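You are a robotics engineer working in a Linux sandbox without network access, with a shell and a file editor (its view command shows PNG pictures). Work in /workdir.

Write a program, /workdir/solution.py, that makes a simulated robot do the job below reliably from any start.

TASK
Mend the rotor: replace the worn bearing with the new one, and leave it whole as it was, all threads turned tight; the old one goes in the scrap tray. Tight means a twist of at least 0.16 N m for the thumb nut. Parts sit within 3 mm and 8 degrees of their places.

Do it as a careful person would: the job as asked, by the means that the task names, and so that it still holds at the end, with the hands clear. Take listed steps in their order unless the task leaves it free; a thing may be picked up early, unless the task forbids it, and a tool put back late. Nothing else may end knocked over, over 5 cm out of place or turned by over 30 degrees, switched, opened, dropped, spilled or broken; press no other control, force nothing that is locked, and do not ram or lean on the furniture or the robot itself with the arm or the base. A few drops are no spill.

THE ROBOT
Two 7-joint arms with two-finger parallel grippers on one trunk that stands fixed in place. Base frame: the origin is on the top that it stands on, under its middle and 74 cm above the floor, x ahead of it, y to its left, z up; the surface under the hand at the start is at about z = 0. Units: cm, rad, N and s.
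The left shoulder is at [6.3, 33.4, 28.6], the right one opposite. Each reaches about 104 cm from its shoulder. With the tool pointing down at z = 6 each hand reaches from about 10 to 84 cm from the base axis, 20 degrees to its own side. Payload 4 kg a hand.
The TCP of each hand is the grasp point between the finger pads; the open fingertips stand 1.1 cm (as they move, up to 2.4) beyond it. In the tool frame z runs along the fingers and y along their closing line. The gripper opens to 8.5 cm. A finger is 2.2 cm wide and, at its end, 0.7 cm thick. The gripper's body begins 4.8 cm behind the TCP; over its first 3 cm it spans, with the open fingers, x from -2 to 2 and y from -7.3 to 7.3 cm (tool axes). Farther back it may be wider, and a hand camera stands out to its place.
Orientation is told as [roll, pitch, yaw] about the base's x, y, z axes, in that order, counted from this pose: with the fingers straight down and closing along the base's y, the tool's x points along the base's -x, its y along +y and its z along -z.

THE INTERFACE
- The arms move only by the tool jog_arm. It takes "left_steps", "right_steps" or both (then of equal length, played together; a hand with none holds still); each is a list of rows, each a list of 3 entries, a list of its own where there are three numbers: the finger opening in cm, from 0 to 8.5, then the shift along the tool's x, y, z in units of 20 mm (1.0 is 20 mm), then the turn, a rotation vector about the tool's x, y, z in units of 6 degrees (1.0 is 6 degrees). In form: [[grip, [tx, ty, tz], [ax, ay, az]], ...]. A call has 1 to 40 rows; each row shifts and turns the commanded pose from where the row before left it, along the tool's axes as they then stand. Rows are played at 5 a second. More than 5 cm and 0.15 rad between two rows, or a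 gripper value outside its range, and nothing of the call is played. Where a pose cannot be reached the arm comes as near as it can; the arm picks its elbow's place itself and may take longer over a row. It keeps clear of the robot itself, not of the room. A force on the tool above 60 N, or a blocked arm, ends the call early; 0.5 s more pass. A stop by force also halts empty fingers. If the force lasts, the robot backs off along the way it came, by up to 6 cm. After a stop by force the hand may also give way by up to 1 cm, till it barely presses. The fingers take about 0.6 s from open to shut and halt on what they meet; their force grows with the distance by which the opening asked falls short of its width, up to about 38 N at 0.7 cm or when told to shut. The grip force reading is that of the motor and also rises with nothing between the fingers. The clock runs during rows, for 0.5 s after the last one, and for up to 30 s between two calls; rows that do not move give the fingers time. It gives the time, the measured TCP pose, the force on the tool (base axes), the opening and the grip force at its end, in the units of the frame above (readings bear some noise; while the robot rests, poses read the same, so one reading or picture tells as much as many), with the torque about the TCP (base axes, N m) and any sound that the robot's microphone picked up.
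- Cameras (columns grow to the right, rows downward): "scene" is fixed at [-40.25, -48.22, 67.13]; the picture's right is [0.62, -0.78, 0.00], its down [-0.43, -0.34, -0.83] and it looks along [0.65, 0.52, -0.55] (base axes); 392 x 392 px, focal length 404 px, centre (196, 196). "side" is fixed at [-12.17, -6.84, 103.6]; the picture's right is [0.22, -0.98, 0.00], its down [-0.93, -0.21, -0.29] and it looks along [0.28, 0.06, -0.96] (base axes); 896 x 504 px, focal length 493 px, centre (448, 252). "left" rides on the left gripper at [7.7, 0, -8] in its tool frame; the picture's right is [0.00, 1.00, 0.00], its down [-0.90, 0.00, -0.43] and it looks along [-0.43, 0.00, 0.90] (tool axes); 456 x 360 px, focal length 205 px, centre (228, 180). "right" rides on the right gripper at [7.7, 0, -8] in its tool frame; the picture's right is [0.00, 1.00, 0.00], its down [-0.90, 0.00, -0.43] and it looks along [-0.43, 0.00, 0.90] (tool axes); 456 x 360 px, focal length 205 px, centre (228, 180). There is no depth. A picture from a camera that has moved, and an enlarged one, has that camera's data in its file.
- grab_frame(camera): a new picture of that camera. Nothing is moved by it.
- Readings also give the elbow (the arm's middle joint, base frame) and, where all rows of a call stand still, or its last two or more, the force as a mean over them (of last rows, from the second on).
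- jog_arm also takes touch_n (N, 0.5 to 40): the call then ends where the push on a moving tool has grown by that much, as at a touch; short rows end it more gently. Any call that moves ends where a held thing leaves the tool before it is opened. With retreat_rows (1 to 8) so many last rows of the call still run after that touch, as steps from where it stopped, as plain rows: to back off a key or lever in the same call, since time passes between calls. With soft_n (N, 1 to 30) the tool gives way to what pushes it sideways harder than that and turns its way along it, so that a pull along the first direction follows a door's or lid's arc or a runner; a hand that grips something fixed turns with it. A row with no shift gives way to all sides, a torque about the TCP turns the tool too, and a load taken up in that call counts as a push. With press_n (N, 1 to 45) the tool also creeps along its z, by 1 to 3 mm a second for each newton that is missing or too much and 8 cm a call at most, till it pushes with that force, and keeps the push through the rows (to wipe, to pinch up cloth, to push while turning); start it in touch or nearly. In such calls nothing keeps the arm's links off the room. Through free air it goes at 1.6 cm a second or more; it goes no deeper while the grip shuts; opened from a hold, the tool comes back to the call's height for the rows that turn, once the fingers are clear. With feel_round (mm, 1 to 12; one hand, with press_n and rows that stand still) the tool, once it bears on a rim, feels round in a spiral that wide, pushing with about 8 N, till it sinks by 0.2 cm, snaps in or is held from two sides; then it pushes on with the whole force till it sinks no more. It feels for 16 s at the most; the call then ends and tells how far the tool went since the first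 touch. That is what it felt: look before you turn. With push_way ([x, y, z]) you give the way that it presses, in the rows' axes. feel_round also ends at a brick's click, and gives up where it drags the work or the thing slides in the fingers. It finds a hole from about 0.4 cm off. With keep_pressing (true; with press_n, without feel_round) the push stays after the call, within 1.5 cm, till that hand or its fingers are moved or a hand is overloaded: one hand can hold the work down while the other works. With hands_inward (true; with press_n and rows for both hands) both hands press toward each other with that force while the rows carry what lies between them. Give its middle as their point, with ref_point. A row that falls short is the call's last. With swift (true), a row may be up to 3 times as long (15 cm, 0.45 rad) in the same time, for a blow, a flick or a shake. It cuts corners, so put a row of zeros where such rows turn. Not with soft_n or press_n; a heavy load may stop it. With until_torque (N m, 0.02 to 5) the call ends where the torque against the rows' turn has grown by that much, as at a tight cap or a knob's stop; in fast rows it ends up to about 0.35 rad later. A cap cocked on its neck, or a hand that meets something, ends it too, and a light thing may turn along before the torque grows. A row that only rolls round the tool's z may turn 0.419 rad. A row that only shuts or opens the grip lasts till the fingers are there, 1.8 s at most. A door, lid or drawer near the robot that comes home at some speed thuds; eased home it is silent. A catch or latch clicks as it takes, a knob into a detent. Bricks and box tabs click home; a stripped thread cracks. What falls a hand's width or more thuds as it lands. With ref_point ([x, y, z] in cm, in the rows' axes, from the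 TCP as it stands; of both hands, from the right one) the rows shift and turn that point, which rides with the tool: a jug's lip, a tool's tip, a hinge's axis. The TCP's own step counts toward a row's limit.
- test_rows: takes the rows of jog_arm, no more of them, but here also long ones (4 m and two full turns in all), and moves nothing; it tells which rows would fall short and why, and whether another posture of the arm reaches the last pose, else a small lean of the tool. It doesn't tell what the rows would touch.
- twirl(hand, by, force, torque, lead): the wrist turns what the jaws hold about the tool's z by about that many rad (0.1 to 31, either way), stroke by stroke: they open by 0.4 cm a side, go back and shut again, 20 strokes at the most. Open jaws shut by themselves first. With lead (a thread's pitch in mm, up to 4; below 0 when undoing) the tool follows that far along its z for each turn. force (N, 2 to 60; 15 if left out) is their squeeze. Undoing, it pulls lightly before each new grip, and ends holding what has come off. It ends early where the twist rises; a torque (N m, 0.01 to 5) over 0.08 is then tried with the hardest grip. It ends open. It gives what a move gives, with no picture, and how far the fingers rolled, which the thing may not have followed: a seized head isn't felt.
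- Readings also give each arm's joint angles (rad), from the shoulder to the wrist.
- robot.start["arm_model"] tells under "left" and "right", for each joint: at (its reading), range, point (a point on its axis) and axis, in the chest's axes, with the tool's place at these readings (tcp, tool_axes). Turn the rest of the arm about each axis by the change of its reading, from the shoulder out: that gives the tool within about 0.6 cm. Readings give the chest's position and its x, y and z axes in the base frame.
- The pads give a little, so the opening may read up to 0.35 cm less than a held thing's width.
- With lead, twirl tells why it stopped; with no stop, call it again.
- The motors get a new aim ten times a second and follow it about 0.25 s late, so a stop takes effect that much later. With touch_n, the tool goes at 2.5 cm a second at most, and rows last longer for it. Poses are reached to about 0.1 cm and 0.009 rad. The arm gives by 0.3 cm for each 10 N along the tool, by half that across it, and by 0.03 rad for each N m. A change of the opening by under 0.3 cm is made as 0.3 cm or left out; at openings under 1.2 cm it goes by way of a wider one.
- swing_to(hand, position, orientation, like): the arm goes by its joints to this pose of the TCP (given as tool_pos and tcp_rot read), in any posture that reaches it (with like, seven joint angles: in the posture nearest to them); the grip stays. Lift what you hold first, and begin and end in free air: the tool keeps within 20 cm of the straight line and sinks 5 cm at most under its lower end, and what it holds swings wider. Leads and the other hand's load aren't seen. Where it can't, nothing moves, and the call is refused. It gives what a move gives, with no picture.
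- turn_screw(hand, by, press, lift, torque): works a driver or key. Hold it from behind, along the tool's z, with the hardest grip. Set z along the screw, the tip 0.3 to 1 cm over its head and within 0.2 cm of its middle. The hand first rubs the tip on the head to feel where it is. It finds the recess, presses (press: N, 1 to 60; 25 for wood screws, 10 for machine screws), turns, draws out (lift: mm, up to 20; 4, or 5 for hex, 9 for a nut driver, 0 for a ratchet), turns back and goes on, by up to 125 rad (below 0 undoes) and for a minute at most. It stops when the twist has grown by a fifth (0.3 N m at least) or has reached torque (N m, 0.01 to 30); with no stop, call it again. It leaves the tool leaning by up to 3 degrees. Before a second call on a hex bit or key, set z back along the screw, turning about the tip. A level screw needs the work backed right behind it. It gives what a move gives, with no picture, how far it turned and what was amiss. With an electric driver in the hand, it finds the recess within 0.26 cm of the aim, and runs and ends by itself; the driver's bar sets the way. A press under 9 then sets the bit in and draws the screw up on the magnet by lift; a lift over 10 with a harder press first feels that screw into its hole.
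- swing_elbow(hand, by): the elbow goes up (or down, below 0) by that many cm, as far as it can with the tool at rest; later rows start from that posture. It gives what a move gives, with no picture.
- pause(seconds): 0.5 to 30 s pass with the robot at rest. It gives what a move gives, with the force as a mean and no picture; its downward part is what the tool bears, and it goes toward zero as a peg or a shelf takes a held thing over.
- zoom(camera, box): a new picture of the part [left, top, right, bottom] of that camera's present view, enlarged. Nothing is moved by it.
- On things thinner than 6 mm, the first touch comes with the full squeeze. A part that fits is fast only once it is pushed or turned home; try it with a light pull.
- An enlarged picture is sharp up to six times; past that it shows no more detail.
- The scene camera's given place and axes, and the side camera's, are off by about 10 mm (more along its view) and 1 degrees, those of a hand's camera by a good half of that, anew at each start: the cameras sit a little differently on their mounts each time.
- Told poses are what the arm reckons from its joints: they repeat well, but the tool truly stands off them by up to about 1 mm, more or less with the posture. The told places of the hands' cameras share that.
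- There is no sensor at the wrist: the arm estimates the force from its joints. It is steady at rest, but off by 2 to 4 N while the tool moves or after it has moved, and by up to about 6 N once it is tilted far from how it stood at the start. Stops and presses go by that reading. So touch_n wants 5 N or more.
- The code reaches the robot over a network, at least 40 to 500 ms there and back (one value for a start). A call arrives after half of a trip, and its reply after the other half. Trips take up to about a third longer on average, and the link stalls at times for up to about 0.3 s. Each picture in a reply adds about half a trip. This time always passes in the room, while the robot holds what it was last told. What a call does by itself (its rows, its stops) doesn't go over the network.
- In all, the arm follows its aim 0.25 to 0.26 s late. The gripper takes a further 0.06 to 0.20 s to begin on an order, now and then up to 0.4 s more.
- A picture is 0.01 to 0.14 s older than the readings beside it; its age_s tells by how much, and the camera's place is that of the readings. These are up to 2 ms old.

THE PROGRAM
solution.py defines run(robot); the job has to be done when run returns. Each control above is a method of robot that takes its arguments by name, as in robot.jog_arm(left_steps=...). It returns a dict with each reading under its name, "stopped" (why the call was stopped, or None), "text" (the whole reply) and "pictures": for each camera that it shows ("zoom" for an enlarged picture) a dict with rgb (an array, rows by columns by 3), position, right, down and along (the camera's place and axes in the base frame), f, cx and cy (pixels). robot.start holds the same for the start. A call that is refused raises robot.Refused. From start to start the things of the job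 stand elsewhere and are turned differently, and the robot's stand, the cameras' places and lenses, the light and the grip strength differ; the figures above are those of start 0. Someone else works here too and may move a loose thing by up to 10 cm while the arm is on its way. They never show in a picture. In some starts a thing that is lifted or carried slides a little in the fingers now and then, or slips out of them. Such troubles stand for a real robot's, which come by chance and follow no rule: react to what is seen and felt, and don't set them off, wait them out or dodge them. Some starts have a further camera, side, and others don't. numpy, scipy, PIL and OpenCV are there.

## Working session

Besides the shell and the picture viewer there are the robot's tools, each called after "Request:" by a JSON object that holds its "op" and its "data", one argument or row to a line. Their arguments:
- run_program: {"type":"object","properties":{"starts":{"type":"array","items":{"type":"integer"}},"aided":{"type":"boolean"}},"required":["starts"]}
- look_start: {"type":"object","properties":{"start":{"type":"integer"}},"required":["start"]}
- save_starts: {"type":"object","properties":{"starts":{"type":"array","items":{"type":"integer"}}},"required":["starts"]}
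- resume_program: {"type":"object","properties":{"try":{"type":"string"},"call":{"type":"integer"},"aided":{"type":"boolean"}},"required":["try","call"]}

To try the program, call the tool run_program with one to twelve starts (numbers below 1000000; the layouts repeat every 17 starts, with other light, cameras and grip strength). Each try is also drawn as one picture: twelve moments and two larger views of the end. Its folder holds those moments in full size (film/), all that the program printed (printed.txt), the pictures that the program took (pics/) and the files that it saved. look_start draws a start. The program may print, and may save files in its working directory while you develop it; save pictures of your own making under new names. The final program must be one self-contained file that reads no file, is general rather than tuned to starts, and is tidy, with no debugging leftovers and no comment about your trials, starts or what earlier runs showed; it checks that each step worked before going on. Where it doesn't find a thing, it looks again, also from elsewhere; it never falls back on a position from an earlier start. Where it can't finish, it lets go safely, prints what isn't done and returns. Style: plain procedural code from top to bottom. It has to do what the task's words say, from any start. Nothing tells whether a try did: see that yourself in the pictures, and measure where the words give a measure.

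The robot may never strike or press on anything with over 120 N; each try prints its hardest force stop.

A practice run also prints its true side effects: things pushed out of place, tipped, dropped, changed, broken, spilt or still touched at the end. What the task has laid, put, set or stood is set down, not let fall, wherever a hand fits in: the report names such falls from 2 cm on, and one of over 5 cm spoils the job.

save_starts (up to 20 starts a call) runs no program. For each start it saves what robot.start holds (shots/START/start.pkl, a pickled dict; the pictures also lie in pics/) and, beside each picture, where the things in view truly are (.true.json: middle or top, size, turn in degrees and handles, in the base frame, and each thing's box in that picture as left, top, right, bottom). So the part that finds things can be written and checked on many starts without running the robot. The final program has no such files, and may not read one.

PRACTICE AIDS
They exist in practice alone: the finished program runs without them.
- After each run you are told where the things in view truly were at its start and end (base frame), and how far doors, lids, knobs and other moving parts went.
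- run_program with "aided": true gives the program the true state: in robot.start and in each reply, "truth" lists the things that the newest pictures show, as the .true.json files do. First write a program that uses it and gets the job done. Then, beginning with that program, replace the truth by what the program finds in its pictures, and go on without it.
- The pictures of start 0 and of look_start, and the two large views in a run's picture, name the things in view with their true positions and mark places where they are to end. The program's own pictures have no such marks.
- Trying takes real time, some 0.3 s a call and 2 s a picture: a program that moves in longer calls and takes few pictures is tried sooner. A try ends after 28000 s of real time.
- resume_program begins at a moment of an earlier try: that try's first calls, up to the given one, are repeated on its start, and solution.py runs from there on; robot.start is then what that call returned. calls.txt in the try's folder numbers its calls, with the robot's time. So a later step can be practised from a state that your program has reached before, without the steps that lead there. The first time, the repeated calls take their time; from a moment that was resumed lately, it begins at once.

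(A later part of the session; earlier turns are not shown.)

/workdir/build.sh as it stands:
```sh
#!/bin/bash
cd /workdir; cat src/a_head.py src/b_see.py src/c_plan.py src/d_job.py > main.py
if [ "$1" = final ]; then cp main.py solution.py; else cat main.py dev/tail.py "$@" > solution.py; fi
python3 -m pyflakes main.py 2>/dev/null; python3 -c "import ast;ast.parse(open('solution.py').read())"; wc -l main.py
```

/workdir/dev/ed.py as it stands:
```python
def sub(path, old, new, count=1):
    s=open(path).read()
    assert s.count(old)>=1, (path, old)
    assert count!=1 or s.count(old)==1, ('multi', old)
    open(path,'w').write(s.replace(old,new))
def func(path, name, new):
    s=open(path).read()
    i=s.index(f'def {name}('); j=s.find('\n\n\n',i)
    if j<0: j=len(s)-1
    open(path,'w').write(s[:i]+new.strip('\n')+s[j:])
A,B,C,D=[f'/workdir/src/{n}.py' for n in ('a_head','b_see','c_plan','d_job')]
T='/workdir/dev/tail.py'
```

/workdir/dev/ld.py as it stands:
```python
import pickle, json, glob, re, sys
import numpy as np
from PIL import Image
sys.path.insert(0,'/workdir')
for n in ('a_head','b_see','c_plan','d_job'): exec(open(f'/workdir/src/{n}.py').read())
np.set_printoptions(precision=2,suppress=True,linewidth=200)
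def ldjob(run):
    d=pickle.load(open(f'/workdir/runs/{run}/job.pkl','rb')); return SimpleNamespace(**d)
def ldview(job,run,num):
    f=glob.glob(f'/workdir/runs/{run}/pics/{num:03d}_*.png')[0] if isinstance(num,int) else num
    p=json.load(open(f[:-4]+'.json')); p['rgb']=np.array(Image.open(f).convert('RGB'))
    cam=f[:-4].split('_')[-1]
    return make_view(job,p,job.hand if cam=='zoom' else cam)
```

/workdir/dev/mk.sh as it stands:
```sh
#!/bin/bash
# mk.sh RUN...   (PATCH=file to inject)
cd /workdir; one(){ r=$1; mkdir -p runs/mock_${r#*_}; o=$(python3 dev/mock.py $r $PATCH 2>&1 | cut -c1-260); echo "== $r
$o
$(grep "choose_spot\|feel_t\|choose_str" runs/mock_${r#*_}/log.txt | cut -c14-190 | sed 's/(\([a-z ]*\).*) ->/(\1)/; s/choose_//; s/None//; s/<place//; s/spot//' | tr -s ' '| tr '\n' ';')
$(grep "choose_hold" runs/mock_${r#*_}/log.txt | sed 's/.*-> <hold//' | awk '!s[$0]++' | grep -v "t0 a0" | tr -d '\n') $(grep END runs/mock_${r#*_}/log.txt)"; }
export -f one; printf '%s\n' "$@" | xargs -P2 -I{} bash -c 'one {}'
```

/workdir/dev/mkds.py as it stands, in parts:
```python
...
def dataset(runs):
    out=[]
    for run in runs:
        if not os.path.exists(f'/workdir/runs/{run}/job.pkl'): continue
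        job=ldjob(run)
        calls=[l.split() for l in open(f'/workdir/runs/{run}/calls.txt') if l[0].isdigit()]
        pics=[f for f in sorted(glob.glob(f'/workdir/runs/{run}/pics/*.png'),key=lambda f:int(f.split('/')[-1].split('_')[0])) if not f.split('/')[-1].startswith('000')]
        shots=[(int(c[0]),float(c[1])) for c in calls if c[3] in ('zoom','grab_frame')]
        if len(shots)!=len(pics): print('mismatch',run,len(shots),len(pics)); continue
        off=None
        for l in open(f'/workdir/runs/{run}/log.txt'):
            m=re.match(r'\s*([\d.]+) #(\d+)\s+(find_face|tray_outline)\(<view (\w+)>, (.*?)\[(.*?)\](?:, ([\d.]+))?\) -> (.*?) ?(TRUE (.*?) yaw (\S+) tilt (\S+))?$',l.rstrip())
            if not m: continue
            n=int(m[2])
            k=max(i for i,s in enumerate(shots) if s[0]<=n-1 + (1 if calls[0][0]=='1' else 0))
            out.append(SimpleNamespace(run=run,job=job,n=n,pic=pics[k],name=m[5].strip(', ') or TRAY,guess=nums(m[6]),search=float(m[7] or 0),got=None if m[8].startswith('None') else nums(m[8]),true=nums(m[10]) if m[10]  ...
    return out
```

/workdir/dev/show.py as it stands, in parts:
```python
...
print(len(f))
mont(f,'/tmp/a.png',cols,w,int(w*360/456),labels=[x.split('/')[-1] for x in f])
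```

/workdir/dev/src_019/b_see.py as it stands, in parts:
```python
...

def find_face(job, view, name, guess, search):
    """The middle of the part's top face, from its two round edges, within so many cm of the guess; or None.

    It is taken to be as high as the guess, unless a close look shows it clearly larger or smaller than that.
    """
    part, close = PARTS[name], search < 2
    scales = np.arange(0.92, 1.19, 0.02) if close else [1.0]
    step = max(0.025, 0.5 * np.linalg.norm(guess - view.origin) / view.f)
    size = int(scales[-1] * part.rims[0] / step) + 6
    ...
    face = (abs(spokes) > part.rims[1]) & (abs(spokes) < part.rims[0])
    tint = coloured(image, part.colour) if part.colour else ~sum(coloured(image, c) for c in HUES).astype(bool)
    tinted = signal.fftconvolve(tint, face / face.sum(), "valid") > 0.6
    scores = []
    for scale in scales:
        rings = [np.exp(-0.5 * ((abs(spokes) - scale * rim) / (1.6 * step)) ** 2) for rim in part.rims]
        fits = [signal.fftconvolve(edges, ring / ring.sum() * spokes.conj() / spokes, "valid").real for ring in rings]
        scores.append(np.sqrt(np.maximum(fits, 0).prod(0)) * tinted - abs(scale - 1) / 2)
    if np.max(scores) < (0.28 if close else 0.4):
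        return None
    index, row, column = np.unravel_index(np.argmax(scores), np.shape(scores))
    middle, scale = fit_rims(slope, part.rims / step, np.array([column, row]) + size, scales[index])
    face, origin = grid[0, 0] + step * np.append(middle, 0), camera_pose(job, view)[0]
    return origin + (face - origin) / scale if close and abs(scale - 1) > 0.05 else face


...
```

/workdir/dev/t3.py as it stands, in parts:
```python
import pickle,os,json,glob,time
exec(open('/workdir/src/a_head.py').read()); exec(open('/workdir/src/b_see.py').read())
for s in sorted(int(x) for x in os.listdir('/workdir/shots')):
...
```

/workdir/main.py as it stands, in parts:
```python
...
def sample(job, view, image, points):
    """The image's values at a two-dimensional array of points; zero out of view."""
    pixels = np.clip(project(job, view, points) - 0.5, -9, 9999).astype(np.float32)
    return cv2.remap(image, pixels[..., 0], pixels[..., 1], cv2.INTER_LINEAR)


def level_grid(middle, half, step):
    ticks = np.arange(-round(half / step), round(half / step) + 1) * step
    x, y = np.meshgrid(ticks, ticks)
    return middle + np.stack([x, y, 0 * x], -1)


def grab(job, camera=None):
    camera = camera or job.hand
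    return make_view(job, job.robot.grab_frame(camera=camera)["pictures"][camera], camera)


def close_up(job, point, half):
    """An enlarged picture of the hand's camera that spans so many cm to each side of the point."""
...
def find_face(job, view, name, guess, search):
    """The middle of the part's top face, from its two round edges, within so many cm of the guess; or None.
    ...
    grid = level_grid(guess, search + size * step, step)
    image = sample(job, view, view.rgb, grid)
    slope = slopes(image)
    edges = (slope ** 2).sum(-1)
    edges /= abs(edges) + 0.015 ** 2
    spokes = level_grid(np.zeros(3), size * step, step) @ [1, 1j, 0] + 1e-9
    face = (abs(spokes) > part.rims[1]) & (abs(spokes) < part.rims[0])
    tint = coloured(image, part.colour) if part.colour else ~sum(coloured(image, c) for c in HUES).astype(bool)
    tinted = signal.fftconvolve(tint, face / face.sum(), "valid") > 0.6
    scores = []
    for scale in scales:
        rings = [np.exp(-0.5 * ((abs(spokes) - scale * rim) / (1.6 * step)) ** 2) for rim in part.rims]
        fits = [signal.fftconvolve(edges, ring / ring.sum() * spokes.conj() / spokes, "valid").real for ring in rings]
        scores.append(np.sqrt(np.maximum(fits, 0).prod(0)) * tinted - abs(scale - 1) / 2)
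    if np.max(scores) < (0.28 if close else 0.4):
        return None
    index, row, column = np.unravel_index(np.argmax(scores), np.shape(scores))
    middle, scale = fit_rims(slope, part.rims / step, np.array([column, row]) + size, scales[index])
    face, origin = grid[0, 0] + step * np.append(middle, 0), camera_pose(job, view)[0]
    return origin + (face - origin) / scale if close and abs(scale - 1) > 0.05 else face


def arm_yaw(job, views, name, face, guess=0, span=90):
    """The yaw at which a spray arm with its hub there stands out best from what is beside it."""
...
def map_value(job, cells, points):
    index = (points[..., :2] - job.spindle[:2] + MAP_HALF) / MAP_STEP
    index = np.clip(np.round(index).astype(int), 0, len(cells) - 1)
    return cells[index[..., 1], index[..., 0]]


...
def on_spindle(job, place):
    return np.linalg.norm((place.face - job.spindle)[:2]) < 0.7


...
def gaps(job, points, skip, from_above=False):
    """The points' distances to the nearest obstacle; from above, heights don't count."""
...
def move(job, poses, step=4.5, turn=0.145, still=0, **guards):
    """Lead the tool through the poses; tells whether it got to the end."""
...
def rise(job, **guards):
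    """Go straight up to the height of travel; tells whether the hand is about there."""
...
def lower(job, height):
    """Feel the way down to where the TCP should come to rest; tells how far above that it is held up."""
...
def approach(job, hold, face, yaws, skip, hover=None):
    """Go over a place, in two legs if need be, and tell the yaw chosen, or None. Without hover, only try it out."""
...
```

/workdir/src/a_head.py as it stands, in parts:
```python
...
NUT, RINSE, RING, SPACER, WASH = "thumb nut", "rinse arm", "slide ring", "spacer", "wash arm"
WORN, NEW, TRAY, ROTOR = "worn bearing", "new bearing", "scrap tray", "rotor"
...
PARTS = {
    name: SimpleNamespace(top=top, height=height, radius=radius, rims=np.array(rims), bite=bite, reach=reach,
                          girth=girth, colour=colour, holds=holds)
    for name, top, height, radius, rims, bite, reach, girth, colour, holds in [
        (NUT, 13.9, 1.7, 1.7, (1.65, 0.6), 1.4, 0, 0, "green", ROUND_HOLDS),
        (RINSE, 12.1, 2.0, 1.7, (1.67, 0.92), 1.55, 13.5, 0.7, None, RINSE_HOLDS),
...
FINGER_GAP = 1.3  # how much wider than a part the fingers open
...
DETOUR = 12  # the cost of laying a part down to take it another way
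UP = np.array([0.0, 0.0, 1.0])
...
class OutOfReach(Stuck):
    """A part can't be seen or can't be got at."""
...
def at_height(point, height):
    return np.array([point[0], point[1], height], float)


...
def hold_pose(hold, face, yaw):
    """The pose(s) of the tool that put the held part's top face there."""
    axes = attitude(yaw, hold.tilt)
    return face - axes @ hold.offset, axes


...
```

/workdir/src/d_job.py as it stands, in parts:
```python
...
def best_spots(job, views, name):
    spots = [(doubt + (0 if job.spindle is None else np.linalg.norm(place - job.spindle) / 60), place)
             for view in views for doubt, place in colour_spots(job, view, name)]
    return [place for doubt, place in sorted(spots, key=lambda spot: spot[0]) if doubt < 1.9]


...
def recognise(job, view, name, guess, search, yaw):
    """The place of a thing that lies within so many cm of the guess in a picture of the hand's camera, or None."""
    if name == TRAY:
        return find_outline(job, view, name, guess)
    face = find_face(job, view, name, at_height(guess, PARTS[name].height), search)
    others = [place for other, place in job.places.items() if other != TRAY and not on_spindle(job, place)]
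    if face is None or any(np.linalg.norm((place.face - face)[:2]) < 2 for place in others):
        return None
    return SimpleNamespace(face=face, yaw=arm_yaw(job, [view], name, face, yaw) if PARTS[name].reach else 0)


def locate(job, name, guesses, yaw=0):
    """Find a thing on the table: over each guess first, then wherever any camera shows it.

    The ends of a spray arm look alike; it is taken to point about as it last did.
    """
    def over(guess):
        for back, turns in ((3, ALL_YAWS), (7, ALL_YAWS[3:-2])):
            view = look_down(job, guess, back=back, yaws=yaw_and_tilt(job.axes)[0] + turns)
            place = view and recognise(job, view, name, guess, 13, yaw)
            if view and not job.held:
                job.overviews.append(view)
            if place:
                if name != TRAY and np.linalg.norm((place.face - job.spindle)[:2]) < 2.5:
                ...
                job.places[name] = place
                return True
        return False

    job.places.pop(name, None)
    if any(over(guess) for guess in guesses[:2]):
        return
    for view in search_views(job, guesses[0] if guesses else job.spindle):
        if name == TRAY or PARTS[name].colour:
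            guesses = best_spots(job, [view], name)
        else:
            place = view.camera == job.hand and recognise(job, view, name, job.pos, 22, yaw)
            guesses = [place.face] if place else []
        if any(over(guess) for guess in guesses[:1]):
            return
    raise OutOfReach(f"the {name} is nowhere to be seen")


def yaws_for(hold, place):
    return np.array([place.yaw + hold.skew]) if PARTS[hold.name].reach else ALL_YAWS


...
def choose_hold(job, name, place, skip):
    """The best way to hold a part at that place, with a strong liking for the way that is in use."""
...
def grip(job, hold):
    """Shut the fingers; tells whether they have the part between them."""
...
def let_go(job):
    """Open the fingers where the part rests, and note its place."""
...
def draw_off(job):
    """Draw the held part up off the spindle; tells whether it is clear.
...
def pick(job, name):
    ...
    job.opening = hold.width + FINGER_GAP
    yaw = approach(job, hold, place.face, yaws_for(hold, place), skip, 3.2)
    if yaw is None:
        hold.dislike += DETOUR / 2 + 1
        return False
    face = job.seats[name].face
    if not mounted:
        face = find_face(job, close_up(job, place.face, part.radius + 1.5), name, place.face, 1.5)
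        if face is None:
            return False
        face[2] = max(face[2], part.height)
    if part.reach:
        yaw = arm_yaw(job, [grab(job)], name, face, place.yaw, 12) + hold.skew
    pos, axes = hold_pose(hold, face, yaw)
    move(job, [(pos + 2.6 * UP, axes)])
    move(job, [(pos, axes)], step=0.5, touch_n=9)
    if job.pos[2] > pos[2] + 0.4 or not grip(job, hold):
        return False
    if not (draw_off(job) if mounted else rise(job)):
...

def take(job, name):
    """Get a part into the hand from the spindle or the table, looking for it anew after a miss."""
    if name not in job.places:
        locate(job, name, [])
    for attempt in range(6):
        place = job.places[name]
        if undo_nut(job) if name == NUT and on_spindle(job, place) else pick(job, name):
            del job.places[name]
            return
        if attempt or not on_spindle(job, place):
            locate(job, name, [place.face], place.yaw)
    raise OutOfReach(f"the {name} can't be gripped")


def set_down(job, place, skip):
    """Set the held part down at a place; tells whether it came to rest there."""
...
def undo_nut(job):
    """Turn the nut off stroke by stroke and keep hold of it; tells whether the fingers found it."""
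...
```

```bash
cd /workdir; python3 - <<'E'
import sys; sys.path.insert(0,'/workdir/dev')
from ed import *
sub(B,'''    tinted = signal.fftconvolve(tint, face / face.sum(), "valid") > 0.6
''','''    likely = signal.fftconvolve(tint, face / face.sum(), "valid") > 0.6
    if not close:
        likely &= gaps(job, grid[size:-size, size:-size], [name, ROTOR, TRAY], from_above=True) > 0
''')
sub(B,"prod(0)) * tinted -","prod(0)) * likely -")
sub(D,'''    others = [place for other, place in job.places.items() if other != TRAY and not on_spindle(job, place)]
    if face is None or any(np.linalg.norm((place.face - face)[:2]) < 2 for place in others):
        return None
''','''    if face is None:
        return None
''')
sub(D,'''    raise OutOfReach(f"the {name} is nowhere to be seen")
''','''    if name == TRAY or not guesses or np.linalg.norm((guesses[0] - job.spindle)[:2]) > 3:
        raise OutOfReach(f"the {name} is nowhere to be seen")
    job.places[name] = SimpleNamespace(face=job.seats[name].face, yaw=yaw)
''')
sub(D,'''        if name == TRAY or PARTS[name].colour:
            guesses = best_spots(job, [view], name)
        else:
            place = view.camera == job.hand and recognise(job, view, name, job.pos, 22, yaw)
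            guesses = [place.face] if place else []
        if any(over(guess) for guess in guesses[:1]):
            return
''','''        if name == TRAY or PARTS[name].colour:
            hints = best_spots(job, [view], name)
        else:
            place = view.camera == job.hand and recognise(job, view, name, job.pos, 22, yaw)
            hints = [place.face] if place else []
        if any(over(hint) for hint in hints[:1]):
            return
''')
sub(D,'''    The ends of a spray arm look alike; it is taken to point about as it last did.
''','''    The ends of a spray arm look alike; it is taken to point about as it last did. A part that was lost over the
    spindle and shows nowhere has slid down it.
''')
func(D,'pick','''
def reach_for(job, hold, yaw):
    """From just over a part, have a close look, go down and shut the fingers; tells whether they have it."""
    name, part, place = hold.name, PARTS[hold.name], job.places[hold.name]
    face = job.seats[name].face
    if not on_spindle(job, place):
        face = find_face(job, close_up(job, place.face, part.radius + 1.5), name, place.face, 1.5)
        if face is None:
            return False
        face[2] = max(face[2], part.height)
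    if part.reach:
        yaw = arm_yaw(job, [grab(job)], name, face, place.yaw, 12) + hold.skew
    pos, axes = hold_pose(hold, face, yaw)
    move(job, [(pos + 2.6 * UP, axes)])
    move(job, [(pos, axes)], step=0.5, touch_n=9)
    return job.pos[2] < pos[2] + 0.4 and grip(job, hold)


def pick(job, name):
    """Grip a part and lift it clear. If it isn't there it is looked for, and a hold that fails is liked less."""
    place = job.places[name]
    mounted = on_spindle(job, place)
    skip = [ROTOR if mounted else name]
    hold = choose_hold(job, name, place, skip)
    job.opening = hold.width + FINGER_GAP
    yaw = approach(job, hold, place.face, yaws_for(hold, place), skip, 3.2)
    if yaw is not None:
        if not reach_for(job, hold, yaw):
            return locate(job, name, [place.face], place.yaw)
        height = job.pos[2]
        if draw_off(job) if mounted else rise(job):
            return
        lower(job, height)
        let_go(job)
    hold.dislike += DETOUR / 2 + 1
''')
func(D,'take','''
def take(job, name):
    """Get a part into the hand from the spindle or the table."""
    if name not in job.places:
        locate(job, name, [])
    for _ in range(6):
        if name != NUT or not on_spindle(job, job.places[NUT]):
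            pick(job, name)
        elif not undo_nut(job):
            locate(job, NUT, [job.spindle])
        if job.held:
            del job.places[name]
            return
    raise OutOfReach(f"the {name} can't be gripped")
''')
E
./build.sh; grep -n "places\[" src/d_job.py | head -50
```

```text
1497 main.py
97:        job.places[name], job.seats[name] = SimpleNamespace(face=face, yaw=yaw), SimpleNamespace(face=face, yaw=yaw)
126:                job.places[name] = place
143:    job.places[name] = SimpleNamespace(face=job.seats[name].face, yaw=yaw)
151:    return SimpleNamespace(face=at_height(job.places[TRAY].face, TRAY_FLOOR + PARTS[WORN].height), yaw=0)
282:    feet = [(np.zeros(3), 5), (job.spindle, 4), (job.places[NEW].face, 2), (job.places[TRAY].face, 3.5)]
317:    job.places[hold.name] = place
338:    name, part, place = hold.name, PARTS[hold.name], job.places[hold.name]
355:    place = job.places[name]
377:        if name != NUT or not on_spindle(job, job.places[NUT]):
382:            del job.places[name]
418:    locate(job, TRAY, [job.places[TRAY].face])
422:    laid = job.places[WORN].face
424:    tray = job.places[TRAY]
468:        job.places[name].yaw = arm_yaw(job, [grab(job)], name, seat.face, seat.yaw, 20)
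469:        return abs(job.places[name].yaw - seat.yaw) < 3.2
481:        job.places[name] = SimpleNamespace(face=job.seats[name].face, yaw=yaw)
502:    return [name for name in STACK if name in job.places and on_spindle(job, job.places[name])]
592:    face = at_height(job.spindle, job.places[NUT].face[2])
```

```bash
cd /workdir; export OMP_NUM_THREADS=1; time dev/mk.sh 015_start13 019_start81 017_start64 015_start3 015_start12 015_start16 014_start6 014_start9 2>&1 | cut -c1-300 | grep -v strokes
```

```text
== 019_start81
Traceback (most recent call last):
  File "/workdir/solution.py", line 1576, in run
    try: _run(_Robot(robot))
         ~~~~^^^^^^^^^^^^^^^
  File "/workdir/solution.py", line 1491, in run
    action(job, *details)
    ~~~~~~^^^^^^^^^^^^^^^
  File "/workdir/solution.py", line 1454, in get_ready
    job.first_guesses = {name: best_spots(job, views, name) for name in (NEW, TRAY)}
                               ~~~~~~~~~~^^^^^^^^^^^^^^^^^^
  File "/workdir/dev/mock.py", line 79, in <lambda>
    m.best_spots=lambda job,views,name: [m.at_height(old.truth[name].get('centre',old.truth[name].get('top')),1.2)] if name!=m.NUT else [old.spindle]
                                                     ~~~~~~~~~^^^^^^
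KeyError: 'new bearing'

Traceback (most recent call last):
  File "/workdir/dev/mock.py", line 91, in <module>
    m._dump(m._S.job)
    ~~~~~~~^^^^^^^^^^
  File "/workdir/solution.py", line 1539, in _dump
    d = {k: v for k, v in vars(job).items() if k not in ('robot', 'reply')}
                          ~~~~^^^^^
TypeError: vars() argument must have __dict__ attribute

    0.0 #0    END real 0 cpu 1
== 017_start64
Traceback (most recent call last):
  File "/workdir/solution.py", line 1576, in run
    try: _run(_Robot(robot))
         ~~~~^^^^^^^^^^^^^^^
  File "/workdir/solution.py", line 1491, in run
    action(job, *details)
    ~~~~~~^^^^^^^^^^^^^^^
  File "/workdir/solution.py", line 1454, in get_ready
    job.first_guesses = {name: best_spots(job, views, name) for name in (NEW, TRAY)}
                               ~~~~~~~~~~^^^^^^^^^^^^^^^^^^
  File "/workdir/dev/mock.py", line 79, in <lambda>
    m.best_spots=lambda job,views,name: [m.at_height(old.truth[name].get('centre',old.truth[name].get('top')),1.2)] if name!=m.NUT else [old.spindle]
                                                     ~~~~~~~~~^^^^^^
KeyError: 'new bearing'

Traceback (most recent call last):
  File "/workdir/dev/mock.py", line 91, in <module>
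    m._dump(m._S.job)
    ~~~~~~~^^^^^^^^^^
  File "/workdir/solution.py", line 1539, in _dump
    d = {k: v for k, v in vars(job).items() if k not in ('robot', 'reply')}
                          ~~~~^^^^^
TypeError: vars() argument must have __dict__ attribute

    0.0 #0    END real 0 cpu 1
== 015_start13
The rotor is mended and the worn bearing lies in the scrap tray.
{'out': ((2.0), 51, [[6.0, 39.0], [10.0, 13.0]]), 'swings': 8, 'flip': (0), 'limit': 0, 'stray': 12, 'swdev': (1.1), 'rej': 0, 'n': 1939, 'room': ((1.5), 270), 'mast': ((11.8), 233)}
 wash arm t15 a-3.6 s180>  worn bearing t-30 a0 s0>  new bearing t-30 a0 s0>   481.1 #405  END real 11 cpu 11
== 015_start3
The rotor is mended and the worn bearing lies in the scrap tray.
{'out': ((7.0), 319, [[9.0, 39.0], [10.0, 15.0]]), 'swings': 44, 'flip': (18), 'limit': 0, 'stray': 12, 'swdev': (2.7), 'rej': 0, 'n': 1628, 'room': ((0.5), 26), 'mast': ((11.1), 24)}
 wash arm t-18 a3.6 s0>  rinse arm t-30 a0 s202>  slide ring t-40 a0 s0>  spacer t-40 a0 s0>  worn bearing t-40 a0 s0>  new bearing t-40 a0 s0>  thumb nut t-40 a0 s0>   579.3 #479  END real 32 cpu 32
== 015_start16
The rotor is mended and the worn bearing lies in the scrap tray.
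{'out': ((0.6), 482, [[-5.0, 8.0], [-8.0, -21.0]]), 'swings': 8, 'flip': (0), 'limit': 0, 'stray': 15, 'swdev': (1.1), 'rej': 0, 'n': 2179, 'room': ((1.5), 393), 'mast': ((4.7), 475)}
 wash arm t0 a-3.8 s180>  worn bearing t-30 a0 s0>  new bearing t-30 a0 s0>   560.6 #494  END real 18 cpu 18
== 015_start12
The rotor is mended and the worn bearing lies in the scrap tray.
{'out': ((11.3), 421, [[14.0, -40.0], [-3.0, -19.0]]), 'swings': 17, 'flip': (0), 'limit': 0, 'stray': 13, 'swdev': (1.5), 'rej': 2, 'n': 1952, 'room': ((-0.8), 261), 'mast': ((7.6), 382)}
 wash arm t0 a3.8 s0>  worn bearing t-30 a0 s0>  new bearing t-30 a0 s0>   543.0 #477  END real 47 cpu 47
== 014_start6
The rotor is mended and the worn bearing lies in the scrap tray.
{'out': ((7.5), 106, [[13.0, -26.0], [35.0, -14.0]]), 'swings': 9, 'flip': (0), 'limit': 0, 'stray': 9, 'swdev': (1.3), 'rej': 0, 'n': 2117, 'room': ((1.5), 366), 'mast': ((6.8), 433)}
 wash arm t0 a3.8 s0>  worn bearing t-30 a0 s0>  new bearing t-30 a0 s0>   539.7 #467  END real 19 cpu 19
== 014_start9
The rotor is mended and the worn bearing lies in the scrap tray.
{'out': ((5.5), 339, [[21.0, 29.0], [28.0, 6.0]]), 'swings': 8, 'flip': (0), 'limit': 0, 'stray': 18, 'swdev': (1.1), 'rej': 0, 'n': 2052, 'room': ((1.5), 348), 'mast': ((14.8), 429)}
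 wash arm t0 a3.8 s180>  worn bearing t-30 a0 s0>  new bearing t-30 a0 s0>   522.0 #458  END real 15 cpu 15
real	1m14.969s
user	2m24.031s
sys	0m1.798s
```

```bash
cd /workdir; cat > /tmp/t.py <<'E'
exec(open('/workdir/dev/ld.py').read())
import time
job=ldjob('019_start81')
for n,xy in ((SPACER, (-4.2, 20.2)), (RING, (11.8, 20.1)), (RINSE, (21.8, 2.1)), (NUT, (3.9, 18.1))): job.places[n]=SimpleNamespace(face=at_height(xy,PARTS[n].height),yaw=120)
for n in (376,395,399,409,416):
    v=ldview(job,'019_start81',n); out=[]; t=time.time()
    for name in (WASH,RINSE,RING,SPACER,NUT,NEW):
        g=at_height(v.origin+v.axes[:,2]*v.origin[2]/-v.axes[2,2]*0.7,PARTS[name].height); g=at_height(v.origin,PARTS[name].height)
        out.append(find_face(job,v,name,g,22))
    print(n,v.origin,*out,round(time.time()-t,1))
E
python3 /tmp/t.py; ./build.sh; cp -r src dev/src_024
```

```text
376 [ 6.6   3.31 42.07] None [21.79  2.13  2.  ] [11.69 20.03  0.8 ] None None None 0.9
395 [24.11 19.68 42.  ] [ 8.68 -2.23  2.6 ] [22.    2.27  2.  ] [11.87 20.12  0.8 ] [ 7.77 13.2   2.  ] [ 4.1  18.07  1.7 ] None 0.9
399 [ 3.23 20.69 42.12] None [21.86  2.38  2.  ] [11.74 20.24  0.8 ] [-4.19 20.26  2.  ] [ 3.95 18.19  1.7 ] None 0.9
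409 [  4.5  -18.51  42.09] None None None [-10.03 -31.58   2.  ] None None 1.0
416 [-3.53  7.31 34.71] None None [11.83 20.11  0.8 ] [-4.3  20.11  2.  ] None None 1.3
1497 main.py
```

```bash
cd /workdir; cat > /tmp/t.py <<'E'
exec(open('/workdir/dev/ld.py').read())
src=open('/workdir/src/b_see.py').read()
i=src.index('def find_face'); s=src[i:src.index('\n\n\n',i)].replace('    if np.max(scores) <','    SC.append(np.max(scores))\n    if np.max(scores) <'); SC=[]
exec(s)
import os
for run in ['019_start81','019_start72','019_start73','019_start74','019_start76','019_start80','019_start88','019_start84','019_start79']:
    job=ldjob(run); L=open(f'/workdir/runs/{run}/log.txt').read()
    job.places={k:v for k,v in job.places.items() if k==TRAY}
    where={n:s.face for n,s in job.spots.items()}
    files=sorted(glob.glob(f'/workdir/runs/{run}/pics/*_{job.hand}.png'))
    out=[]
    for f in files[1:]:
        v=ldview(job,run,f)
        if not 28<v.origin[2]<45: continue
        for name in (SPACER,RING,WASH,RINSE):
            r=find_face(job,v,name,at_height(v.origin,PARTS[name].height),13 if v.origin[2]<36 else 22)
            if r is not None:
                d={n:np.linalg.norm((r-w)[:2]) for n,w in where.items()}; n=min(d,key=d.get)
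                tag='OK' if n==name and d[n]<1 else 'other' if d[n]<1.5 else 'spindle' if np.linalg.norm((r-job.spindle)[:2])<5 else 'FALSE'
                out.append((name[:4],tag,round(SC[-1],2),f[-13:-10]))
    print(run)
    for name in ('spac','slid','wash','rins'):
        print('  ',name,'OK',[float(o[2]) for o in out if o[0]==name and o[1]=='OK'],'FALSE',[(float(o[2]),o[3]) for o in out if o[0]==name and o[1]=='FALSE'],'spindle',[float(o[2]) for o in out if o[0]==name and o[1]=='spindle'])
E
OMP_NUM_THREADS=1 python3 /tmp/t.py
```

```text
019_start81
   spac OK [0.67, 0.69, 0.57] FALSE [(0.43, '011'), (0.52, '019'), (0.5, '389'), (0.53, '409')] spindle [0.5]
   slid OK [0.9, 0.92, 0.92, 0.45] FALSE [(0.48, '019')] spindle []
   wash OK [] FALSE [(0.4, '019'), (0.41, '380')] spindle []
   rins OK [0.76, 0.67, 0.71, 0.77, 0.76, 0.73, 0.67] FALSE [(0.48, '019'), (0.41, '389')] spindle []
019_start72
   spac OK [] FALSE [(0.5, '/01'), (0.55, '/01'), (0.4, '/06'), (0.42, '/31'), (0.4, '/53')] spindle [0.57]
   slid OK [] FALSE [(0.54, '/01'), (0.46, '/53')] spindle []
   wash OK [] FALSE [(0.46, '/01'), (0.48, '/53')] spindle []
   rins OK [] FALSE [(0.54, '/01'), (0.47, '/53')] spindle [0.45]
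019_start73
   spac OK [] FALSE [(0.52, '/01'), (0.53, '/01'), (0.51, '/02'), (0.46, '/07'), (0.46, '/07'), (0.43, '/32'), (0.43, '/55')] spindle []
   slid OK [0.93] FALSE [(0.41, '/01'), (0.55, '/01'), (0.48, '/55')] spindle []
   wash OK [] FALSE [(0.45, '/01'), (0.43, '/55')] spindle []
   rins OK [] FALSE [(0.53, '/01'), (0.5, '/55')] spindle []
019_start74
   spac OK [] FALSE [(0.42, '009'), (0.46, '016'), (0.48, '067'), (0.4, '072'), (0.42, '635')] spindle []
   slid OK [0.5] FALSE [] spindle []
   wash OK [] FALSE [] spindle []
   rins OK [] FALSE [(0.43, '016')] spindle []
019_start76
   spac OK [] FALSE [(0.51, '/01'), (0.49, '/01')] spindle [0.52]
   slid OK [] FALSE [(0.44, '/01'), (0.52, '/01')] spindle []
   wash OK [] FALSE [(0.47, '/01'), (0.42, '/58')] spindle []
   rins OK [] FALSE [(0.48, '/01'), (0.49, '/01')] spindle [0.42]
019_start80
   spac OK [] FALSE [(0.41, '035')] spindle []
   slid OK [] FALSE [] spindle []
   wash OK [0.48] FALSE [] spindle []
   rins OK [0.87, 0.86] FALSE [] spindle []
019_start88
   spac OK [] FALSE [(0.4, '/02'), (0.43, '/05'), (0.53, '/47')] spindle [0.42, 0.73]
   slid OK [0.8, 0.92] FALSE [] spindle [0.56]
   wash OK [] FALSE [] spindle [0.6]
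   rins OK [] FALSE [] spindle [0.54]
019_start84
   spac OK [0.69] FALSE [(0.47, '/06'), (0.52, '/41')] spindle [0.41]
   slid OK [0.85] FALSE [] spindle []
   wash OK [] FALSE [] spindle []
   rins OK [] FALSE [] spindle []
019_start79
   spac OK [0.74] FALSE [(0.42, '/01'), (0.41, '/01'), (0.42, '/51')] spindle [0.52]
   slid OK [] FALSE [(0.46, '/01'), (0.47, '/51')] spindle []
   wash OK [] FALSE [(0.47, '/01'), (0.72, '/35'), (0.44, '/51')] spindle []
   rins OK [] FALSE [(0.44, '/01'), (0.49, '/51')] spindle []
```

```bash
cd /workdir; python3 - <<'E'
import sys; sys.path.insert(0,'/workdir/dev')
from ed import *
sub(B,'''        likely &= gaps(job, grid[size:-size, size:-size], [name, ROTOR, TRAY], from_above=True) > 0
''','''        middles = grid[size:-size, size:-size]
        likely &= gaps(job, middles, [name, ROTOR, TRAY], from_above=True) > 0
        if not part.colour:
            likely &= map_value(job, job.big_room, middles) > 0
''')
E
cat >> /tmp/t.py <<'E'
E
sed -i "s/out.append((name\[:4\],tag,round(SC\[-1\],2),f\[-13:-10\]))/out.append((name[:4],tag,round(SC[-1],2),f.split('\/')[-1][:3]));  tag=='FALSE' and SC[-1]>0.45 and CR.append((name,SC[-1],sample(job,v,v.rgb,level_grid(r,6,0.06))))/; s/^import os/CR=[]/" /tmp/t.py; cat >> /tmp/t.py <<'E'
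W=np.zeros((5*201,8*201,3),np.uint8)
for i,(n,s,im) in enumerate(CR[:40]):
    im=np.clip(im*1.3,0,255).astype(np.uint8).copy(); cv2.putText(im,f'{n[:5]} {s:.2f}',(3,15),0,0.5,(255,255,0),1); W[i//8*201:i//8*201+201,i%8*201:i%8*201+201]=im
Image.fromarray(W).save('/tmp/a.png')
E
OMP_NUM_THREADS=1 python3 /tmp/t.py | grep -v "FALSE \[\]"
```

```text
019_start81
   spac OK [0.67, 0.69, 0.57] FALSE [(0.43, '011'), (0.52, '019'), (0.41, '389'), (0.53, '409')] spindle [0.5]
   slid OK [0.9, 0.92, 0.92, 0.45] FALSE [(0.48, '019')] spindle []
   wash OK [] FALSE [(0.4, '019')] spindle []
   rins OK [0.76, 0.67, 0.71, 0.77, 0.76, 0.73, 0.67] FALSE [(0.48, '019')] spindle []
019_start72
   spac OK [] FALSE [(0.5, '010'), (0.55, '017'), (0.4, '067'), (0.42, '316'), (0.4, '535')] spindle [0.57]
   slid OK [] FALSE [(0.54, '017'), (0.46, '535')] spindle []
   wash OK [] FALSE [(0.46, '017'), (0.48, '535')] spindle []
   rins OK [] FALSE [(0.54, '017'), (0.47, '535')] spindle [0.45]
019_start73
   spac OK [] FALSE [(0.52, '010'), (0.53, '017'), (0.51, '024'), (0.46, '071'), (0.46, '076'), (0.43, '324'), (0.43, '551')] spindle []
   slid OK [0.93] FALSE [(0.55, '017'), (0.48, '551')] spindle []
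   wash OK [] FALSE [(0.45, '017'), (0.43, '551')] spindle []
   rins OK [] FALSE [(0.53, '017'), (0.5, '551')] spindle []
019_start74
   spac OK [] FALSE [(0.42, '009'), (0.46, '016'), (0.4, '072'), (0.42, '635')] spindle []
   rins OK [] FALSE [(0.43, '016')] spindle []
019_start76
   spac OK [] FALSE [(0.51, '010'), (0.49, '017')] spindle [0.52]
   slid OK [] FALSE [(0.44, '010'), (0.52, '017')] spindle []
   wash OK [] FALSE [(0.47, '017'), (0.42, '589')] spindle []
   rins OK [] FALSE [(0.48, '010'), (0.49, '017')] spindle [0.42]
019_start80
019_start88
   spac OK [] FALSE [(0.4, '025'), (0.43, '057'), (0.53, '475')] spindle [0.42, 0.73]
019_start84
   spac OK [0.69] FALSE [(0.47, '069'), (0.52, '411')] spindle [0.41]
019_start79
   spac OK [0.74] FALSE [(0.42, '010'), (0.41, '017'), (0.42, '513')] spindle [0.52]
   slid OK [] FALSE [(0.46, '017'), (0.47, '513')] spindle []
   wash OK [] FALSE [(0.47, '017'), (0.72, '350'), (0.44, '513')] spindle []
   rins OK [] FALSE [(0.44, '017'), (0.49, '513')] spindle []
```

View /tmp/a.png

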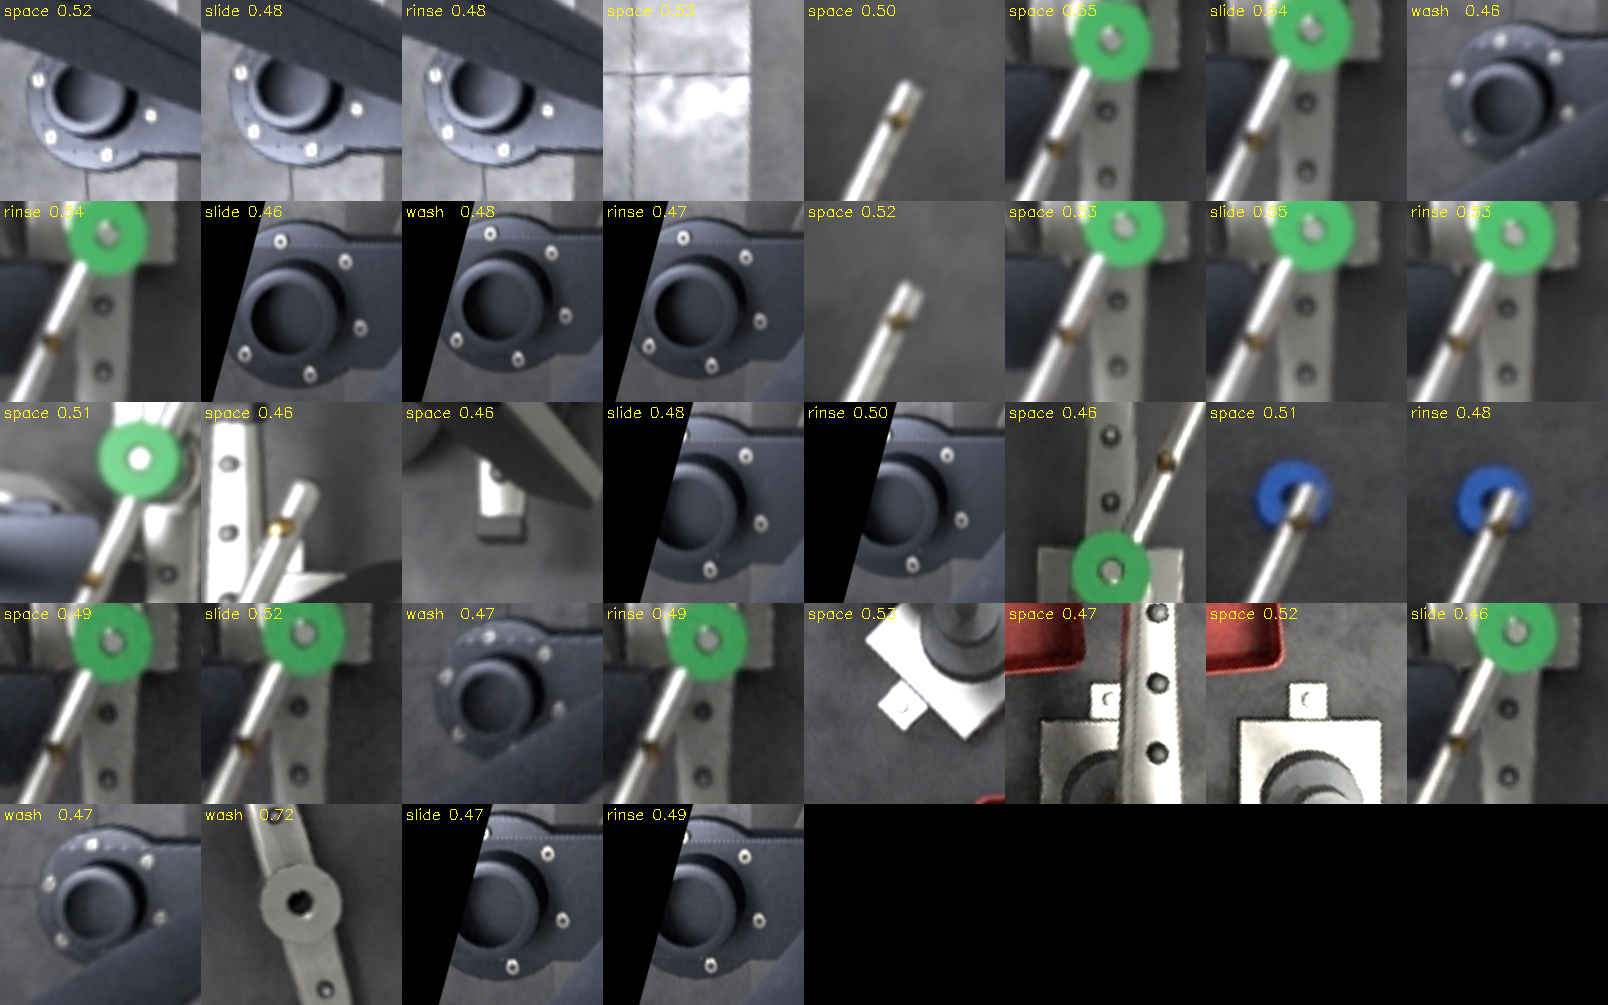

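```bash
cd /workdir; python3 - <<'E'
import sys; sys.path.insert(0,'/workdir/dev')
from ed import *
sub(B,'''    likely = signal.fftconvolve(tint, face / face.sum(), "valid") > 0.6
''','''    if name == SPACER and not close:
        tint &= image.sum(-1) < 1.25 * np.median(view.rgb.sum(-1))
    likely = signal.fftconvolve(tint, face / face.sum(), "valid") > 0.6
''')
sub(B,"(0.28 if close else 0.4)","(0.28 if close else 0.4 if part.colour else 0.5)")
E
OMP_NUM_THREADS=1 python3 /tmp/t.py | grep  "spac\|FALSE \[(\|^0"; ./build.sh; rm -rf dev/src_024; cp -r src dev/src_024
```

```text
019_start81
   spac OK [0.67, 0.69, 0.57] FALSE [(0.52, '019')] spindle []
019_start72
   spac OK [] FALSE [(0.55, '017')] spindle []
   slid OK [] FALSE [(0.54, '017')] spindle []
   rins OK [] FALSE [(0.54, '017')] spindle []
019_start73
   spac OK [] FALSE [(0.53, '017'), (0.51, '024')] spindle []
   slid OK [0.93] FALSE [(0.55, '017')] spindle []
   rins OK [] FALSE [(0.53, '017'), (0.5, '551')] spindle []
019_start74
   spac OK [] FALSE [] spindle []
019_start76
   spac OK [] FALSE [] spindle []
   slid OK [] FALSE [(0.52, '017')] spindle []
019_start80
   spac OK [] FALSE [] spindle []
019_start88
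   spac OK [] FALSE [] spindle [0.73]
019_start84
   spac OK [0.69] FALSE [] spindle []
019_start79
   spac OK [0.74] FALSE [] spindle []
   wash OK [] FALSE [(0.72, '350')] spindle []
1502 main.py
```

```bash
cd /workdir && ./build.sh && wc -l main.py solution.py && cat dev/tail.py && ls
```

```text
1502 main.py
  1502 main.py
  1584 solution.py
  3086 total


# ======== DEV ONLY ========
import time as _t, pickle as _pk, traceback as _tb
np.set_printoptions(precision=2, suppress=True, linewidth=200)
_S = SimpleNamespace(depth=0, truth={}, t0=_t.time(), n=0, job=None, clock=0)
_F = open('log.txt', 'w')
def _log(*a): print(f'{_S.clock:6.1f} #{_S.n:<4d}' + '  ' * _S.depth, *a, flush=True, file=_F)
def _short(v):
    if isinstance(v, SimpleNamespace):
        if hasattr(v, 'rgb'): return f'<view {v.camera}>'
        if hasattr(v, 'skew'): return f'<hold {v.name} t{v.tilt} a{v.along} s{v.skew}>'
        if hasattr(v, 'face'): return f'<place {v.face} {v.yaw:.1f}>'
    if isinstance(v, np.ndarray) and v.size > 6: return f'<{v.shape}>'
    if isinstance(v, list) and v and isinstance(v[0], tuple): return f'[{len(v)}]'
    if isinstance(v, list): return '[' + ','.join(_short(x) for x in v[:3]) + ']'
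    if isinstance(v, tuple): return '(' + ','.join(_short(x) for x in v[:3]) + ')'
    if isinstance(v, float): return f'{v:.2f}'
    if callable(v): return v.__name__
    return str(v)
def _true(name):
    t = _S.truth.get(name)
    return '' if not t else f"TRUE {t.get('centre', t.get('top'))} yaw {t['yaw']} tilt {t.get('tilt')}"
def _wrap(name, enter=False, extra=None):
    f = globals()[name]
    def g(job, *a, **k):
        _S.job = job
        txt = name + '(' + ', '.join(_short(x) for x in a) + ''.join(f', {x}={_short(y)}' for x, y in k.items()) + ')'
        if enter: _log(txt)
        _S.depth += 1
        try: r = f(job, *a, **k)
        finally: _S.depth -= 1
        if not enter or extra or r is not None: _log(('  end ' + name if enter else txt), '->', _short(r), extra(job, r, *a) if extra else '')
        return r
    g.__name__ = name; globals()[name] = g
def _state(job, *a):
    return f"p={reading(job,'tool_pos')} F={reading(job,'contact_force')} M={reading(job,'moment')} w={reading(job,'width')} g={reading(job,'grasp_force')} " + (_true(job.held.name) if job.held else '')
def _fit(j, s):
    nut = at_height(j.spindle, SPINDLE_TOP)
    return f'S={j.spindle[:2]} ' + ' '.join(str(np.round(100 * (back_project(j, v, p, SPINDLE_TOP) - nut)[:2]).astype(int)) for v, p in s) if len(s) > 7 else ''
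def _dump(job, *a):
    d = {k: v for k, v in vars(job).items() if k not in ('robot', 'reply')}
    d['reply'] = {k: v for k, v in job.reply.items() if k != 'pictures'}; d['truth'] = _S.truth
    _pk.dump(d, open('job.pkl', 'wb')); return ''
for _n in 'carry take pick locate find_again undo_nut start_nut tighten_nut check_rotor stand_aside scrap lay_aside mount'.split(): _wrap(_n, True)
_wrap('survey', True, lambda j, r: f"S={j.spindle} {_true(NUT)} fault={j.mount_fault[j.hand]*[1,1,1,100,100,100]} rinse {j.seats[RINSE].yaw} {_true(RINSE)} wash {j.seats[WASH].yaw} {_true(WASH)}" + _dump(j))
_wrap('update_map', False, _dump); _wrap('slide_on', True); _wrap('centre_over_spindle', False, _state); _wrap('plan', True, _dump)
_wrap('hand_cost'); _wrap('change_hands', True); _wrap('choose_hold'); _wrap('fit_camera', False, lambda j, r, s: _fit(j, s)); _wrap('feel_table'); _wrap('nut_is_free', False, _state)
_wrap('choose_strokes', False, lambda j, r: f'{_short(j.holds[NUT])} {np.array(j.stroke)}')
_wrap('choose_spot', False, lambda j, r, h, *a: _short(j.spots.get(h.name)))
_wrap('find_face', False, lambda j, r, v, n, *a: _true(n)); _wrap('arm_yaw', False, lambda j, r, v, n, *a: _true(n))
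_wrap('find_outline', False, lambda j, r, v, n, *a: _true(n))
_wrap('lower', False, _state); _wrap('grip', False, _state); _wrap('turn_hand', False, lambda j, r, *a: (_state(j) if j.held else '') + (f" q={reading(j,'joint angles')}" if j.holds[NUT].tilt else ''))
_wrap('let_go', False, lambda j, r: f"Mz={reading(j,'moment')[2]} " + ' '.join(f'{n}: {_true(n)}' for n, p in list(j.places.items())[-1:]))
_wrap('approach', False, lambda j, r, *a: f"q={reading(j,'joint angles')}")
class _Robot:
    def __init__(s, robot): s._r = robot; s.start = robot.start; s.Refused = robot.Refused; s._note(robot.start)
    def _note(s, r):
        _S.clock = r.get('clock', _S.clock)
        for t in r.get('truth', []) or []: _S.truth[t['name']] = t
    def __getattr__(s, name):
        def call(**k):
            try: r = getattr(s._r, name)(**k)
            except s.Refused as e: _log('   REFUSED', name, str(e)[:200]); raise
            _S.n += 1; s._note(r)
            ex = [l[:170] for l in r['text'].split('\n') if l and not l.startswith(('left_', 'right_', 'chest', 'clock', 'right joints', 'left joints', 'truth'))]
            if name == 'test_rows':
                if 'every row is in reach' not in r['text']: _log('   test:', r['text'][r['text'].find('('):][:110].replace('\n', ' '))
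            elif name == 'swing_to':
                j = _S.job; h = j.hand
                _log('   elbow', j.reply[h + '_elbow'], '->', r[h + '_elbow'], 'dp', np.subtract(r[h + '_tool_pos'], j.pos), 'dt', round(r['clock'] - j.reply['clock'], 1), np.array(j.reply[h + '_joint angles']), np.array(r[h + '_joint angles']), ex[:1])
            elif name in ('jog_arm', 'swing_to'):
                ex = [l for l in ex if 'as much as was asked' not in l and not l.startswith(('hardest press', 'stops so far'))]
                if ex: _log('   !!', name, ex)
            return r
        return call
_run = run
def run(robot):
    try: _run(_Robot(robot))
    except Exception: print(_tb.format_exc())
    _log('END real', round(_t.time() - _S.t0), 'cpu', round(_t.process_time()))
    for n in list(PARTS) + [TRAY]: _log(n, _true(n))
build.sh
dev
main.py
mont.py
pics
runs
shots
solution.py
src
start0
summ.py
```

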